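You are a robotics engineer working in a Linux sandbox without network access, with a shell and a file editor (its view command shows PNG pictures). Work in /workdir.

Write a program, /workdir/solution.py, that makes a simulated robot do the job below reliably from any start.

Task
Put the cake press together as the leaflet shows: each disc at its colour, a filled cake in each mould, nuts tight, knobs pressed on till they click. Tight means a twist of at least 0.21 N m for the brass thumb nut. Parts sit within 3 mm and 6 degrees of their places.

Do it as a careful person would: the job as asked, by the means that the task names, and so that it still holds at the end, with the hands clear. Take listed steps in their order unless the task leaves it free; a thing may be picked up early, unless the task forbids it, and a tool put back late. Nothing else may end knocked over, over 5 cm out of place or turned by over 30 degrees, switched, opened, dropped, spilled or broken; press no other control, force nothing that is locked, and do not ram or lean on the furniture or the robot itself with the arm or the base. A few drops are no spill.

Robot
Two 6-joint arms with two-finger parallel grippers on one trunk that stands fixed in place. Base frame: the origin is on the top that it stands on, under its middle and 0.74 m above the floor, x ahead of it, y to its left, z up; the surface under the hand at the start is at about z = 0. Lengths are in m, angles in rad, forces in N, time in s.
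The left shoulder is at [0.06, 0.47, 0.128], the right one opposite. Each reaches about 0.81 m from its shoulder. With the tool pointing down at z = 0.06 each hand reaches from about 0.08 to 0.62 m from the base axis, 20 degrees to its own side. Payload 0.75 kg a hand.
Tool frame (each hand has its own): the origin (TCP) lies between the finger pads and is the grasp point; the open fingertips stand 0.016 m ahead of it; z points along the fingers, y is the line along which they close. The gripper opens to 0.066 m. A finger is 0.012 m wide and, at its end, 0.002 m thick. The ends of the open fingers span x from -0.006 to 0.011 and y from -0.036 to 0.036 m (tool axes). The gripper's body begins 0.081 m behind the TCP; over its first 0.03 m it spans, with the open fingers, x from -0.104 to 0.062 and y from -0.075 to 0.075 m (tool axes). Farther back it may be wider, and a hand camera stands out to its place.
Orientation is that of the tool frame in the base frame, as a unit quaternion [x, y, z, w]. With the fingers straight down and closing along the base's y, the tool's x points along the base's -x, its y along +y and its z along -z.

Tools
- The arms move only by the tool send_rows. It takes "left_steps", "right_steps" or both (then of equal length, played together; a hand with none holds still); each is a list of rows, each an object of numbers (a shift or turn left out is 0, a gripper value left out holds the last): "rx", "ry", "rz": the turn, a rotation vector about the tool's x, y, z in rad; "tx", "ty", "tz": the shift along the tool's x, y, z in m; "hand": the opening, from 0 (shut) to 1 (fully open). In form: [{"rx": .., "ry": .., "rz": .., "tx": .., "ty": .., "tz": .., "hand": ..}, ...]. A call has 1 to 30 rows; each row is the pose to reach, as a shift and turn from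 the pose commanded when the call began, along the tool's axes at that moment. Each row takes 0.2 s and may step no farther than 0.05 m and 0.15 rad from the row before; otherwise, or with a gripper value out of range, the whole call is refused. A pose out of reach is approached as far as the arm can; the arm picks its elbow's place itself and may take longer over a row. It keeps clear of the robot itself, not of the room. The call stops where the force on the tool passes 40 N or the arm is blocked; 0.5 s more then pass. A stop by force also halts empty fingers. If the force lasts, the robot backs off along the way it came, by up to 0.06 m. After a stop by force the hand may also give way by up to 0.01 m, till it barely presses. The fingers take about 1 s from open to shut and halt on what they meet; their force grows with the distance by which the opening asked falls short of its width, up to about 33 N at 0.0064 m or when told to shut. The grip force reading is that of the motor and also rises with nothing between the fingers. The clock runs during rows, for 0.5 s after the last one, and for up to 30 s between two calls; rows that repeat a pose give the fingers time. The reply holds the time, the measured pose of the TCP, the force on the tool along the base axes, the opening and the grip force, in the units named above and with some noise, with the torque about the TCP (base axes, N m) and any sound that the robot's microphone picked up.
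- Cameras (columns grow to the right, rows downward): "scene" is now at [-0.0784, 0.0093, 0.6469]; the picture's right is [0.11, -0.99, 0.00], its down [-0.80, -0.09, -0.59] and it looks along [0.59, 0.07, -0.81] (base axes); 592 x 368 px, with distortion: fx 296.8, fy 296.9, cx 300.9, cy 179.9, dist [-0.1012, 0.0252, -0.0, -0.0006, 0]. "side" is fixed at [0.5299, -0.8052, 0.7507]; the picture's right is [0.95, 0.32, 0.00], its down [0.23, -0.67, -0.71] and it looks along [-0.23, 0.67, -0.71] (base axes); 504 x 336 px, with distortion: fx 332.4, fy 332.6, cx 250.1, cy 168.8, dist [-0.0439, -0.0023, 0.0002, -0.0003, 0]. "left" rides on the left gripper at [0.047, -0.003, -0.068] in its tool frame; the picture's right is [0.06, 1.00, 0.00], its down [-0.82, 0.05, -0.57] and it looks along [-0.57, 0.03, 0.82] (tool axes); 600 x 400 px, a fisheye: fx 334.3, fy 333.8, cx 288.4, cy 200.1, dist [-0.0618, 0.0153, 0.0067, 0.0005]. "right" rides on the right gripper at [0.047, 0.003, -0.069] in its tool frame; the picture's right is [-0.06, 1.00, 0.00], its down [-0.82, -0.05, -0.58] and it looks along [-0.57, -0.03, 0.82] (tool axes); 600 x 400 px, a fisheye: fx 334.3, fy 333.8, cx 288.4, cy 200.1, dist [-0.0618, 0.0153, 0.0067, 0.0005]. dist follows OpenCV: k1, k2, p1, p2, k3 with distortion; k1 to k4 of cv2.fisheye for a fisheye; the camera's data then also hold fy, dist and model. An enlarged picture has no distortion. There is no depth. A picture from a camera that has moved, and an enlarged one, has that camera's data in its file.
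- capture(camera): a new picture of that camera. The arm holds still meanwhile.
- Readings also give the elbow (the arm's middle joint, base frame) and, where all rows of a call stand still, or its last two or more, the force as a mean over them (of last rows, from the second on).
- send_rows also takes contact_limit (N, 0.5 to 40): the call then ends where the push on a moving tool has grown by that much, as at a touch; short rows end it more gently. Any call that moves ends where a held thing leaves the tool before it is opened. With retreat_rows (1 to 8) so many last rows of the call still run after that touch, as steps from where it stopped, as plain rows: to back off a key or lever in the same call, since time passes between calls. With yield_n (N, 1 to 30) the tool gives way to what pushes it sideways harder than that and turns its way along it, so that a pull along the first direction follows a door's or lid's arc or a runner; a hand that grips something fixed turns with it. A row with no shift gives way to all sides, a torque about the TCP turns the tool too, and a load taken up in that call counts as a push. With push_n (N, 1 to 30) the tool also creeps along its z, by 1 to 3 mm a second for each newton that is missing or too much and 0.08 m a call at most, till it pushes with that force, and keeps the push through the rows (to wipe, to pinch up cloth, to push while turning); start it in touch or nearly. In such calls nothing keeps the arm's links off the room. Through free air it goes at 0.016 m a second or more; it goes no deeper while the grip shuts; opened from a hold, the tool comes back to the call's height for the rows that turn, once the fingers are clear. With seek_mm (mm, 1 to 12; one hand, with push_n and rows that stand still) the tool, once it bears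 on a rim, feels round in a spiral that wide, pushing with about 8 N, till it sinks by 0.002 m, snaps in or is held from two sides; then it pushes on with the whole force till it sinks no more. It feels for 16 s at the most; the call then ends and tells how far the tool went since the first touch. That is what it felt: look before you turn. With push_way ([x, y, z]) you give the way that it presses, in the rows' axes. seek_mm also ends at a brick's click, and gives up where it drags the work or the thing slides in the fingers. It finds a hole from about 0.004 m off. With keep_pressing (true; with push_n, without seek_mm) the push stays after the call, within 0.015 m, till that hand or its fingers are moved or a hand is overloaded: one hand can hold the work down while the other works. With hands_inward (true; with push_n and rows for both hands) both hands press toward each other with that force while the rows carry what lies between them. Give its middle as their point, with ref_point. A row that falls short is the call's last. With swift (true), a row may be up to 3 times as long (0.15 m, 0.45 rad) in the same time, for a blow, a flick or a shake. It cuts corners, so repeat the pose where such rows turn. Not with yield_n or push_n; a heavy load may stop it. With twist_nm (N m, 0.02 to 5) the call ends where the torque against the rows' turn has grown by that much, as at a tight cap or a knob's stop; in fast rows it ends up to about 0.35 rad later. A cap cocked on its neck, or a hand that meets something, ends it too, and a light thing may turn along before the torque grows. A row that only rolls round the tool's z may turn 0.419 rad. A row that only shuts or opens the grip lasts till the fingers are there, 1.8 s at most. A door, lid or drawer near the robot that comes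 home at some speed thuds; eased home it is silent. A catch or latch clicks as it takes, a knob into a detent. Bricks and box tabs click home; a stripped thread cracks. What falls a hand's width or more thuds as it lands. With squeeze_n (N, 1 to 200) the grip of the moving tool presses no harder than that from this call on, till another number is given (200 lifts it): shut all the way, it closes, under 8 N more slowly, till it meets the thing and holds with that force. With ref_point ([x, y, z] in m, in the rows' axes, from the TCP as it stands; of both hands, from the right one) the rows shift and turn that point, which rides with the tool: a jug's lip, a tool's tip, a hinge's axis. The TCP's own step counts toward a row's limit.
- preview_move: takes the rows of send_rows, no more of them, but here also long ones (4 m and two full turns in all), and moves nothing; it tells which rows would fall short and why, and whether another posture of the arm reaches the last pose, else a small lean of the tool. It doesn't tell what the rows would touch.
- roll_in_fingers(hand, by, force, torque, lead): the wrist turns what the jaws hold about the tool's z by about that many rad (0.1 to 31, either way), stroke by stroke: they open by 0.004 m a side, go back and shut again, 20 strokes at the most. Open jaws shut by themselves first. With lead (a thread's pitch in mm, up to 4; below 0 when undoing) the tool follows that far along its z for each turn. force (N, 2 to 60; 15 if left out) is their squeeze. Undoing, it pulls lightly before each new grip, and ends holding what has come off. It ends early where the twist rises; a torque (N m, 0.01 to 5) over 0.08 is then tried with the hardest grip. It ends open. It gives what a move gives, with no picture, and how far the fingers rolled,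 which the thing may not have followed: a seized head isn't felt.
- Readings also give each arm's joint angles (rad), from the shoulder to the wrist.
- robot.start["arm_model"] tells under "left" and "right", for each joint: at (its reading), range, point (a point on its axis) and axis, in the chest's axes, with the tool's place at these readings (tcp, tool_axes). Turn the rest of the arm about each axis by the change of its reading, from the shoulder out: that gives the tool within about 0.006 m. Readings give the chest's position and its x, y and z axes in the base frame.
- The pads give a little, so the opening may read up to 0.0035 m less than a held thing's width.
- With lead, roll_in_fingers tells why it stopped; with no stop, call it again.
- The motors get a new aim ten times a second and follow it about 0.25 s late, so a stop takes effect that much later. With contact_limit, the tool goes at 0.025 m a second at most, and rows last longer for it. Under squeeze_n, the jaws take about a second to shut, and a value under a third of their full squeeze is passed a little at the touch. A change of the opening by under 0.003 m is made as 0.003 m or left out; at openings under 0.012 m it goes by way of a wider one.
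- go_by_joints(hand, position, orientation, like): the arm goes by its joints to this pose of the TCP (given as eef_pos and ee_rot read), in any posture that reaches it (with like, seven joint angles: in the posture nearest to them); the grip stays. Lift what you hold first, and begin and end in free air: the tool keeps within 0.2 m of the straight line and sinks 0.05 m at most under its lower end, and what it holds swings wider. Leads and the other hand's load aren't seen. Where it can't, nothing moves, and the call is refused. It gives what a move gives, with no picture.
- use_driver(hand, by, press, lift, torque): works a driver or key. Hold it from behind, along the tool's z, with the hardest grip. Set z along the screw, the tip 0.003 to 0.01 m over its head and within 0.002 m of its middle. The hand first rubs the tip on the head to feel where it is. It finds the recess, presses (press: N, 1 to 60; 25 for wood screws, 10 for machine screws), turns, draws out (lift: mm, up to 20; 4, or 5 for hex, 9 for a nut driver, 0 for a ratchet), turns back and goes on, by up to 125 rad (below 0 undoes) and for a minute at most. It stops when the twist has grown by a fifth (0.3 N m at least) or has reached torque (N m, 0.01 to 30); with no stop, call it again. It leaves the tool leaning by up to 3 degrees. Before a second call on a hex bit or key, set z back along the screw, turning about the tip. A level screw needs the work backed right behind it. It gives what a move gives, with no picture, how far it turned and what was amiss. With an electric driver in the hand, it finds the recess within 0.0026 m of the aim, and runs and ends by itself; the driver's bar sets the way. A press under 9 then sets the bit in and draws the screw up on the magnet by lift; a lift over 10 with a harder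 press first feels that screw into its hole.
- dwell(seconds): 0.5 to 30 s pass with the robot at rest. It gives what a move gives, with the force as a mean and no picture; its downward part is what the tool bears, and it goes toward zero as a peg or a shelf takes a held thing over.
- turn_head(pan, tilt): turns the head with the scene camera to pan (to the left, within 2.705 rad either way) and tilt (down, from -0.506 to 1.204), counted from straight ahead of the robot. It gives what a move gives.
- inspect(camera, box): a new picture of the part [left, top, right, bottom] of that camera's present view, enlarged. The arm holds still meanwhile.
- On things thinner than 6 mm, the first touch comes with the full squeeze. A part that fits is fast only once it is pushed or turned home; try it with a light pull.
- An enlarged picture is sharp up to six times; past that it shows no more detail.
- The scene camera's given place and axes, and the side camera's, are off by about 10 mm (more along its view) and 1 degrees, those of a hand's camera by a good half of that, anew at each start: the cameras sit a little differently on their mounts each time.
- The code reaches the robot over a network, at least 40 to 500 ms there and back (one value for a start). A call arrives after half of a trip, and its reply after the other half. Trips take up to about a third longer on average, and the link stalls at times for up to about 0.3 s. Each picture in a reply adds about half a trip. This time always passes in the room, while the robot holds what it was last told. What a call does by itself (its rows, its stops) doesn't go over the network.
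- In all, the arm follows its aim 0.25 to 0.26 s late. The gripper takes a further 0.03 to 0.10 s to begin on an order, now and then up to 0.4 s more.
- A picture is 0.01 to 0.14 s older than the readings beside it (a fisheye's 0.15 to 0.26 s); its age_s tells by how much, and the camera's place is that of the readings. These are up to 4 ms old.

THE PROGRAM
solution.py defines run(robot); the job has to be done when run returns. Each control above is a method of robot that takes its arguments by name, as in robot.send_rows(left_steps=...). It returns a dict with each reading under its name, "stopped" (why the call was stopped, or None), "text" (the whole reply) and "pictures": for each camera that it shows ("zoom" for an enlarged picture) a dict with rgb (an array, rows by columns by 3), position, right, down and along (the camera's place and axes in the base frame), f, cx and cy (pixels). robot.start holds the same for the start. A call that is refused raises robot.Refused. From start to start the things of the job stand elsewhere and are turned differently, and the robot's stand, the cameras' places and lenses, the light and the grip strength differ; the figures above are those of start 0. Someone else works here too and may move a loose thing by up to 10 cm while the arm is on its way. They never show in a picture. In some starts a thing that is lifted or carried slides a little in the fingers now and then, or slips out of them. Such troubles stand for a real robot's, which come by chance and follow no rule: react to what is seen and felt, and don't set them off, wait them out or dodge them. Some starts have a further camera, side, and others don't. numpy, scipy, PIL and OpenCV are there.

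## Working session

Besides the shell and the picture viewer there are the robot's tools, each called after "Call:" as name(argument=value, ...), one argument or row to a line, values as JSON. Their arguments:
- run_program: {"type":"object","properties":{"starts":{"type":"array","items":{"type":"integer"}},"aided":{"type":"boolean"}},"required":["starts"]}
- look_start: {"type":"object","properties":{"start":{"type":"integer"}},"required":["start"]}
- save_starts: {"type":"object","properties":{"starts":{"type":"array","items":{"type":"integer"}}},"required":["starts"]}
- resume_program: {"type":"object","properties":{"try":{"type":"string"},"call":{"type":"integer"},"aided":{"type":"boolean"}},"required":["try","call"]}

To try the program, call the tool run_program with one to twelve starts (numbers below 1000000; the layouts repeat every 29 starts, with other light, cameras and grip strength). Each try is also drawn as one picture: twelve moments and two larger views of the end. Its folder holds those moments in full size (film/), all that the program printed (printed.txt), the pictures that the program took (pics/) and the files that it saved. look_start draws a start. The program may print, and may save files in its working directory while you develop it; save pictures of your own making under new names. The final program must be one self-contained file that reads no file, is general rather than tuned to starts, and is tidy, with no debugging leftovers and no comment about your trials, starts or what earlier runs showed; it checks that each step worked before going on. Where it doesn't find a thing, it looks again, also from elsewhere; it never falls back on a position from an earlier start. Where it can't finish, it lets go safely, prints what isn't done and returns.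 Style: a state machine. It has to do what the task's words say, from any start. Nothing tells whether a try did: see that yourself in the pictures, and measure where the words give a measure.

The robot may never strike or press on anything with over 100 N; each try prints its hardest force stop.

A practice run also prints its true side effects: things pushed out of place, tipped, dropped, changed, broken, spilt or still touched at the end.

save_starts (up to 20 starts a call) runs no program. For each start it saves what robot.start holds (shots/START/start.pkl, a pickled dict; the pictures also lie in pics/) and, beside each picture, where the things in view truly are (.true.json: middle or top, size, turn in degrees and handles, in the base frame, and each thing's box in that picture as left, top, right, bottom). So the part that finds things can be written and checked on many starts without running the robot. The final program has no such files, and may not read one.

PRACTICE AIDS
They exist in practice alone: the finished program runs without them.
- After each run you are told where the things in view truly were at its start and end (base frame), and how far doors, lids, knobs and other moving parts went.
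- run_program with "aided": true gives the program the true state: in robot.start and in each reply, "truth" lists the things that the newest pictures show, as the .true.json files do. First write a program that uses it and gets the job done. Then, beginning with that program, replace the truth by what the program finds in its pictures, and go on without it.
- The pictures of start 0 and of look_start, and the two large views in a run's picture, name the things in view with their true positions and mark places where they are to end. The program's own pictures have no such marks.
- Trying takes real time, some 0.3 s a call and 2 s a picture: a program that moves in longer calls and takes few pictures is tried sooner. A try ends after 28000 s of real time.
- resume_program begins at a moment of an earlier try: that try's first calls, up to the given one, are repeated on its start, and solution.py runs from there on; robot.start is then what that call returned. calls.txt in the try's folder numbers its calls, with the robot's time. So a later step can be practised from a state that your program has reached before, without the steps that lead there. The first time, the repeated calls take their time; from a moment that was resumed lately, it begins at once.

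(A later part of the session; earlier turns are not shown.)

View /workdir/view/a.png

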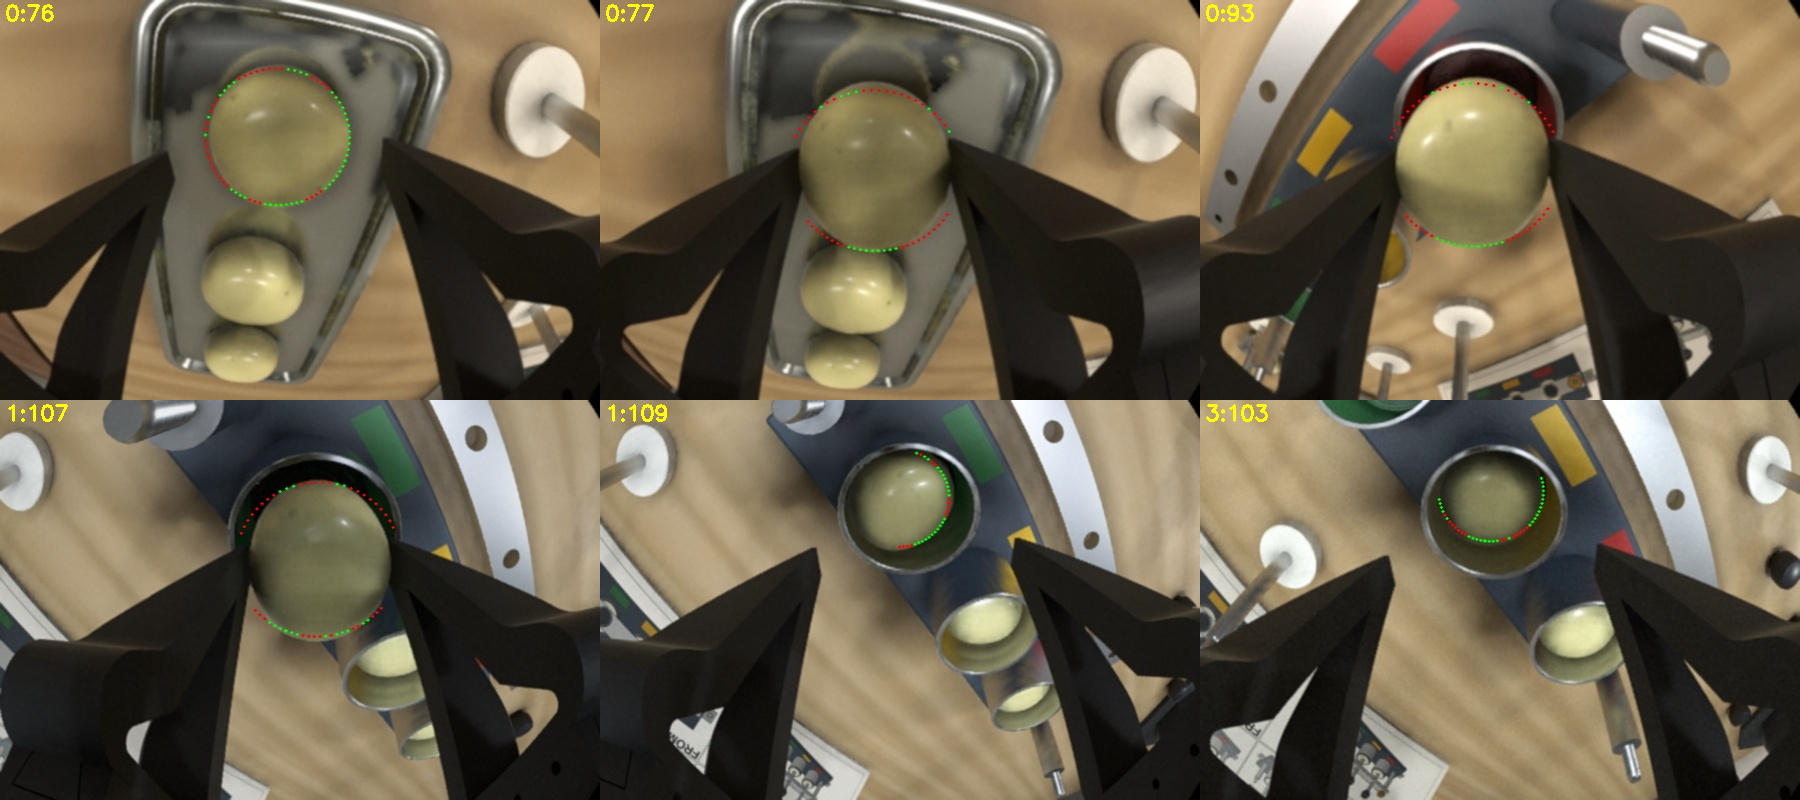

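```bash
cd /workdir; wc src/*.py; ls dev
```

```text
   13    45   347 src/00_head.py
   76   210  1896 src/10_geometry.py
  137   835  6674 src/20_shapes.py
  129   715  5651 src/25_parts.py
  184  1126  9454 src/30_vision.py
  155   933  7388 src/35_measure.py
  314  1675 14467 src/40_arm.py
  130   690  6519 src/50_bench.py
  284  1728 12672 src/60_plan.py
  428  1977 19312 src/70_machine.py
 1850  9934 84380 total
__pycache__
br1.py
cal1.pkl
cal1.py
cal2.py
cal3.py
cam004.npy
dims.pkl
dims.py
dims1.py
dims2.py
ed.py
fric1.py
fric2.py
grip1.py
grip2.py
harness.py
kin.py
lib.py
montage.py
mos1.py
oct1.pkl
oct1.py
ov.py
rd.py
resume.txt
show.py
side1.pkl
side1.py
side2.py
sum.py
sur1.py
sur1b.py
t.py
tile.py
until.txt
wrapper.py
```

```bash
cd /workdir; cat src/70_machine.py
```

```text
# ---------------------------------------------------------------------------
# The state machine
# ---------------------------------------------------------------------------

State = Enum("State", "CLEAR_VIEW SURVEY CALIBRATE SEARCH CHOOSE APPROACH GRASP CARRY ALIGN LOWER SCREW TIGHTEN "
                      "BRACE_ROD PRESS RELEASE VERIFY INSPECT RECOVER GIVE_UP DONE")

HEAD_TILT = 1.09
# Where a hand looks at the plate from to learn its geometry: x, y to its own side, z, pitch, roll.
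LOOKOUTS = ((0.28, 0.36, 0.26, 0.0, 0.0), (0.43, 0.30, 0.21, 0.0, 0.25), (0.45, 0.14, 0.20, 0.2, 0.0),
            (0.30, 0.17, 0.27, 0.3, -0.25), (0.14, 0.24, 0.20, 0.0, 0.2), (0.16, 0.06, 0.23, 0.2, -0.2),
            (0.20, -0.03, 0.19, 0.0, 0.0))
JOBS = [(kind, index) for kind in KINDS for index in range(len(kind.places))]
PATIENCE = 6            # setbacks with one part before giving up
PITCH = 0.00125
WRIST_FRICTION = 0.06   # N m of the torque reading that do not reach the nut
TIGHT = 0.21
AIMED_TORQUE = 0.27


def park_pose(arm):
    return pose(DOWNWARD, (0.28, 0.5 * arm.side, 0.288))


class Assembly:
    """Each state is the method of its name, and returns the next state."""

    def __init__(self, robot):
        self.robot = robot
        self.bench = Bench(robot)
        self.arms = [Arm(robot, hand) for hand in SHOULDERS]
        self.arm = None        # the arm at work; the other one is parked, or braces a rod
        self.job = None        # the kind of part and the index of the place that is being filled
        self.transfer = None
        self.stance = None
        self.brace = None
        self.fastened = False
        self.setbacks = Counter()
        self.state = State.CLEAR_VIEW

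    def step(self):
        try:
            self.state = getattr(self, self.state.name.lower())()
        except (Setback, self.robot.Refused) as trouble:
            print(f"Setback in {self.state.name}: {trouble}")
            self.setbacks[self.job] += 1
            self.state = State.RECOVER if self.setbacks[self.job] < PATIENCE + 3 else State.GIVE_UP

    # -- Helpers -------------------------------------------------------------

    def travel(self, arm, goal):
        hands = [Thing(GRIPPER, other.tool) for other in self.arms if other is not arm]
        arm.relax()
        arm.follow(plan_way(arm, goal, self.bench.things + hands))

    def use(self, arm):
        """Parks the arm at work, unless it is this one."""
        if self.arm not in (arm, None):
            self.travel(self.arm, park_pose(self.arm))
        self.arm = arm

    def lookouts(self):
        """Takes the arm at work round the plate, and yields a picture from each side."""
        arm = self.arm
        for x, y, z, pitch, roll in LOOKOUTS:
            place = np.array([x, y * arm.side, z])
            way = self.bench.plate.place - place
            turn = Rotation.from_euler("ZYX", (np.arctan2(way[1], way[0]), pitch, roll * arm.side))
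            self.travel(arm, pose(turn.as_matrix() @ DOWNWARD, place))
            yield arm.look()

    def find_part(self):
        """Measures the part that is to be taken, and moves the stance with it."""
        part, turning = self.transfer.part, self.transfer.part.kind is BAR
        trials = twists(x=span(0.008, 0.001), y=span(0.008, 0.001), rz=span(3 * DEG * turning, DEG))
        seen = measure(part, self.arm.look(), (0.01, 0.01, 0.0005, 0, 0, 0.1 * turning), self.bench.things,
                       trials=trials)
        if seen.match < 0.4:
            self.bench.loose.remove(part)
            raise Setback(f"the {part.kind.name} is not where it was")
        self.stance = replace(self.stance, way=seen.frame @ inverse(part.frame) @ self.stance.way)
        part.frame = seen.frame

    def find_held(self, view):
        """Measures how the part sits in the fingers."""
        arm, kind, tool = self.arm, self.arm.held.kind, self.arm.tool
        if not arm.grips(kind.width):
            raise Setback(f"the {kind.name} has slipped out of the fingers")
        spread = (0.005, 0.0005, 0.005, 0.005, 0.1 * (kind is not NUT), 0.02 * (kind is BAR))
        part = measure(arm.held.moved(tool), view, (0.003, 0, 0, 0, 0, 0) if kind is CAKE else spread,
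                       axes=tool[:3, :3], trials=twists(x=span(0.004, 0.0005), z=span(0.004, 0.001)))
        if part.match > (0.3 if kind is CAKE else 0.4):
            arm.held = part.moved(inverse(tool))
        elif self.transfer.final:
            raise Setback(f"the {kind.name} is not in the fingers as it was")

    def find_plate(self, arm, view, landmarks=()):
        """Corrects the arm's geometry here by how the plate and other landmarks lie in the picture."""
        others = self.bench.things + ([arm.held.moved(arm.tool)] if arm.held else [])
        spread = (0.002, 0.002, 0.001, 0.001, 0.001, 0.003)
        motion, match, _ = register([self.bench.plate, *landmarks], view, pose(place=view.camera[:3, 3]), spread,
                                    others, twists(x=span(0.003, 0.001), y=span(0.003, 0.001)))
        if match > 0.4:
            arm.drift = inverse(motion) @ arm.drift
            view.camera = inverse(motion) @ view.camera

    def tool_over(self, seat, height):
        """The tool's pose that holds the part upright at a height over its seat."""
        part = self.arm.tool @ self.arm.held.frame
        yaw = yaw_of(part)
        if self.arm.held.kind is BAR:
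            yaw = yaw_of(seat) + np.pi * round((yaw - yaw_of(seat)) / np.pi)
        return upright(*seat[:2, 3], seat[2, 3] + height, yaw) @ inverse(self.arm.held.frame)

    def aim_point(self):
        """Where the held part has to go: onto the part that receives it, if there is one."""
        kind, index = self.job
        receiver = {MOULD: DISC, CAKE: MOULD, PLUNGER: MOULD}.get(kind)
        goal = self.transfer.goal.copy()
        if receiver and self.transfer.final:
            goal[:2, 3] = self.bench.seated[receiver, index].place[:2]
        return goal

    def hand_over(self):
        """Notes that the held part now rests where it is."""
        part = self.transfer.part = self.arm.held.moved(self.arm.tool)
        self.bench.loose.append(part)
        self.arm.held = None

    def regrip_nut(self, forward=0.0):
        """Lets go of the nut, rolls the wrist back and centres on it. Returns its height over its seat."""
        arm, nut, seat = self.arm, self.transfer.part, self.transfer.goal
        arm.open(NUT.width + 0.01)
        arm.roll(arm.limits[0, 5] + 0.03 - arm.joints[5], 0.4)
        nut.frame = upright(*seat[:2, 3], nut.place[2])
        seen = measure(nut, arm.look(), (0.001, 0.001, 0.01, 0, 0, 0), trials=twists(z=span(0.005, 0.0005)))
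        if seen.match < 0.35:
            raise Setback("the nut does not sit straight on its stud")
        nut.frame = seen.frame
        arm.settle(upright(*nut.place, yaw_of(arm.tool) + np.pi) @ upright(forward, 0) @ grip_on(NUT, 0), 0.8 * MM, 3)
        return nut.place[2] - seat[2, 3]

    def withdraw_brace(self):
        if self.brace:
            arm = self.brace.arm
            arm.relax()
            arm.open(self.brace.opening)
            nearest = length(self.brace.way[:, :3, 3] - arm.tool[:3, 3]).argmin()
            arm.follow(arm.joints_for(self.brace.way[nearest:]))
            self.travel(arm, park_pose(arm))
            self.brace = None

    # -- States --------------------------------------------------------------

    def clear_view(self):
        for arm in self.arms:
            arm.read(self.robot.go_by_joints(hand=arm.hand, position=park_pose(arm)[:3, 3].tolist(),
                                             orientation=[0, 1, 0, 0]))
        self.robot.turn_head(pan=0.0, tilt=HEAD_TILT)
        return State.SURVEY

    def survey(self):
        bench = self.bench
        first = bench.plate is None
        self.use(None)
        plan = bench.overview()
        bench.loose = [part for part in bench.loose if bench.confirms(plan, part)]
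        if first:
            bench.read_marks(plan)
            bench.find_leaflet(plan)
        bench.take_stock(plan)
        if first:
            bench.find_tray()
        return State.CALIBRATE

    def calibrate(self):
        for arm in self.arms[::-1]:
            if len(arm.geometry.sightings) >= 5:
                continue
            self.use(arm)
            pictures = []
            for opening in (0.02, FULL_OPENING):
                arm.open(opening)
                pictures.append((arm.capture(), arm.opening))
            arm.geometry.learn_mount(pictures)
            for view in self.lookouts():
                limit = (9 if len(arm.geometry.sightings) < 1 else 3) * DEG
                trials = twists(rx=span(limit, 0.5 * DEG), ry=span(limit, 0.5 * DEG),
                                rz=span(limit / 2, 1.5 * DEG), z=span(limit / 12, 0.012))
                landmarks = [self.bench.plate, *self.bench.loose]
                motion, match, covariance = register(landmarks, view, view.camera, [0.02] * 3 + [0.1] * 3,
                                                     self.bench.things, trials, 3, 3)
                if match > 0.5:
                    arm.geometry.learn(arm.readings, inverse(motion) @ view.camera, covariance)
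            if len(arm.geometry.sightings) < 5:
                raise Setback(f"the {arm.hand} hand's camera did not make out the table")
        return State.SEARCH

    def search(self):
        """Looks with the hands for whatever the head has not found."""
        for arm in self.arms:
            if not self.bench.complete:
                self.use(arm)
                for view in itertools.chain([arm.look()], self.lookouts()):
                    self.bench.take_stock(from_above([view]))
                    if self.bench.complete:
                        break
        return State.CHOOSE

    def choose(self):
        bench = self.bench
        jobs = [job for job in JOBS if job not in bench.seated]
        if not jobs:
            return State.INSPECT
        kind, index = self.job = jobs[0]
        if self.setbacks[self.job] >= PATIENCE:
            return State.GIVE_UP
        parts = [part for part in bench.loose if part.kind is kind]
        if kind is DISC:
            parts = [part for part in parts
                     if np.argmin([hue_gap(part.colour, mark) for mark in bench.marks]) == index]
        for arm in self.arms:
            arm.drift = np.eye(4)
        self.fastened = False
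        self.transfer = parts and plan_transfer(self.arms, bench, parts, index)
        if not self.transfer:
            raise Setback(f"no {kind.name} can be taken")
        return State.APPROACH

    def approach(self):
        self.stance = self.transfer.pick
        self.use(self.stance.arm)
        self.arm.open(self.stance.opening)
        self.travel(self.arm, self.stance.gate)
        if perched(self.transfer.part, self.transfer.goal):
            return State.VERIFY
        self.find_part()
        self.arm.settle(shifted(self.stance.gate, (0.005 - HOVER) * UP), 1.2 * MM)
        self.find_part()
        return State.GRASP

    def grasp(self):
        arm, part = self.arm, self.transfer.part
        arm.settle(self.stance.tool, 0.8 * MM)
        arm.shut(3 if part.kind is CAKE else 200)
        if not arm.grips(part.kind.width):
            raise Setback(f"the fingers missed the {part.kind.name}")
        self.bench.loose.remove(part)
        arm.held = part.moved(inverse(arm.tool))
        arm.held.frame[1, 3] = 0
        arm.move_straight(shifted(arm.tool, 0.015 * UP))
        return State.CARRY

    def carry(self):
        arm, transfer = self.arm, self.transfer
        self.find_held(arm.look())
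        stance = place_stance(arm, arm.held.kind, transfer.goal, transfer.final, inverse(arm.held.frame),
                              with_brace(self.bench.things, transfer.brace))
        if stance is None:
            raise Setback(f"the {arm.held.kind.name} cannot be set down as it is held")
        self.stance = stance
        self.travel(arm, stance.gate)
        return State.ALIGN

    def align(self):
        arm, kind, final = self.arm, self.arm.held.kind, self.transfer.final
        for _ in range(1 + final):
            view = arm.look()
            if final:
                self.find_plate(arm, view)
            self.find_held(view)
            arm.settle(self.tool_over(self.aim_point(), (kind.entry - kind.seat) * final + 0.003),
                       (0.5 if final else 2) * MM)
        return State.LOWER

    def lower(self):
        arm, kind, final = self.arm, self.arm.held.kind, self.transfer.final
        goal = self.tool_over(self.aim_point(), (kind.fall + kind.perch) * final - 0.001)
        arm.move_straight(goal)
        if arm.tool[2, 3] - goal[2, 3] > 0.003:
            arm.settle(goal, 1.5 * MM, 3)
        if arm.tool[2, 3] - goal[2, 3] > 0.003:
            raise Setback(f"the {kind.name} does not go down into its place")
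        self.hand_over()
        return State.SCREW if kind is NUT and final else State.RELEASE

    def screw(self):
        """Runs the nut down stroke by stroke till it meets the bar."""
        arm = self.arm
        height = NUT.perch if arm.grips(NUT.width) else self.regrip_nut()
        for _ in range(16):
            near = height < PITCH + 0.0006
            arm.shut(200 if near else 12)
            angle = min(arm.limits[1, 5] - 0.03 - arm.joints[5], 4.4 if near else 6)
            reply = arm.roll(angle, 0.15 if near else 0.4, 0.8 * PITCH * angle / (2 * np.pi), twist_nm=0.07)
            if near and reply["stopped"]:
                return State.TIGHTEN
            height = self.regrip_nut()
        raise Setback("the nut does not run down")

    def tighten(self):
        """Twists on in small steps till the wrist reads enough torque, or the fingers slip round."""
        arm = self.arm
        self.regrip_nut(PAD[0])
        arm.shut(200)
        joints, torques, reached = arm.joints, [0.0, 0.0], 0.0
        while reached < AIMED_TORQUE and len(torques) < 50:
            joints[5] += 0.018
            torques.append(arm.send([arm.aim(joints, 0)] * 2)[arm.hand + "_moment"][2] - WRIST_FRICTION)
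            reached = max(reached, np.mean(torques[-3:]))
        if reached < TIGHT + 0.02:
            raise Setback("the nut is not tight yet")
        self.fastened = True
        return State.RELEASE

    def brace_rod(self):
        """The other hand clamps the rod and rests on the bar, so that the push stays off the cake."""
        stance = self.brace = self.transfer.brace
        arm = stance.arm
        arm.open(stance.opening)
        self.travel(arm, stance.gate)
        arm.follow(arm.joints_for(stance.way[:1:-1]))
        self.find_plate(arm, arm.look(), self.bench.seated.values())
        arm.move_straight(stance.way[1])
        arm.settle(stance.tool, 1.0 * MM)
        arm.sink_till_touch(0.008)
        arm.shut(200)
        if not arm.grips(PLUNGER.width):
            raise Setback("the fingers missed the plunger's rod")
        return State.PRESS

    def press(self):
        """Bears down on the knob with the fingertips, harder and harder, till it is heard to snap on."""
        arm, knob = self.arm, self.transfer.part
        top = pose(self.stance.tool[:3, :3], knob.place + KNOB.height * UP) @ pose(place=-TIP_MIDDLE)
        arm.open(0.013)
        arm.settle(shifted(top, 0.005 * UP), 0.6 * MM)
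        arm.move_straight(top)
        start = arm.tool
        for force in range(5, 34, 2):
            reply = arm.bear_down(start, force)
            self.fastened = any(sound in reply["text"] for sound in ("snap", "click"))
            if self.fastened or arm.tool[2, 3] < start[2, 3] - 0.0055:
                break
        arm.move_straight(shifted(top, 0.015 * UP))
        self.withdraw_brace()
        if not self.fastened:
            raise Setback("the knob did not click")
        return State.RELEASE

    def release(self):
        arm, part = self.arm, self.transfer.part
        arm.open(self.stance.opening)
        arm.follow(climb(arm, arm.tool, part.place[2] + part.kind.height + TIP + 0.015))
        return State.VERIFY

    def verify(self):
        part, goal, final = self.transfer.part, self.transfer.goal, self.transfer.final
        kind, view = part.kind, self.arm.look()
        perch = kind.perch * (final and not self.fastened)
        if final:
            self.find_plate(self.arm, view)
        part.frame = upright(*part.place[:2], goal[2, 3] + perch / 2, yaw_of(part.frame))
        tilt = 0.02 * (kind in (PLUNGER, BAR))
        seen = measure(part, view, (0.003, 0.003, 0.002 * final, tilt, tilt, 0.02 * (kind is BAR)), self.bench.things,
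                       trials=twists(x=span(0.004, 0.001), y=span(0.004, 0.001), z=span(perch / 2, 0.001)), tries=2)
        if seen.match < 0.35:
            self.bench.loose.remove(part)
            raise Setback(f"the {kind.name} is not where it was put")
        part.frame = seen.frame
        if not final:
            return State.CHOOSE
        error = part.place - goal[:3, 3]
        if length(error[:2]) > 0.004 or error[2] > perch + 0.003:
            raise Setback(f"the {kind.name} does not sit in its place")
        if perch:
            return State.SCREW if kind is NUT else State.BRACE_ROD
        self.bench.loose.remove(part)
        self.bench.seated[self.job] = part
        return State.CHOOSE

    def inspect(self):
        """A last look at the whole press, with the hands clear."""
        self.use(None)
        plan = self.bench.overview()
        for (kind, index), part in self.bench.seated.items():
            if kind not in (DISC, CAKE) and not self.bench.confirms(plan, part):
                print(f"Not confirmed by the last look: {kind.name} {index + 1}")
        return State.DONE

    def recover(self):
        """Tries again with a part that is still held, puts it back, or clears the hands for a new look."""
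        arm = self.arm
        self.withdraw_brace()
        if arm is None:
            return State.SURVEY
        arm.relax()
        if arm.held and arm.grips(arm.held.kind.width):
            if self.setbacks[self.job] % 2 == 0 or self.setbacks[self.job] >= PATIENCE:
                self.transfer = replace(self.transfer, goal=self.transfer.part.frame, final=False, brace=None)
            return State.CARRY
        arm.held = None
        if self.stance:
            arm.open(self.stance.opening)
        return State.SURVEY

    def give_up(self):
        """Sets down what is held, clears the hands and tells what is not done."""
        for arm in self.arms:
            with suppress(Setback, self.robot.Refused):
                if arm.held:
                    arm.sink_till_touch()
                    arm.open(self.stance.opening)
                    arm.held = None
        for clear in (self.withdraw_brace, partial(self.use, None)):
            with suppress(Setback, self.robot.Refused):
                clear()
        print("Not done:", ", ".join(f"{kind.name} {index + 1}" for kind, index in JOBS
                                     if (kind, index) not in self.bench.seated))
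        return State.DONE


def run(robot):
    assembly = Assembly(robot)
    while assembly.state is not State.DONE:
        assembly.step()
```

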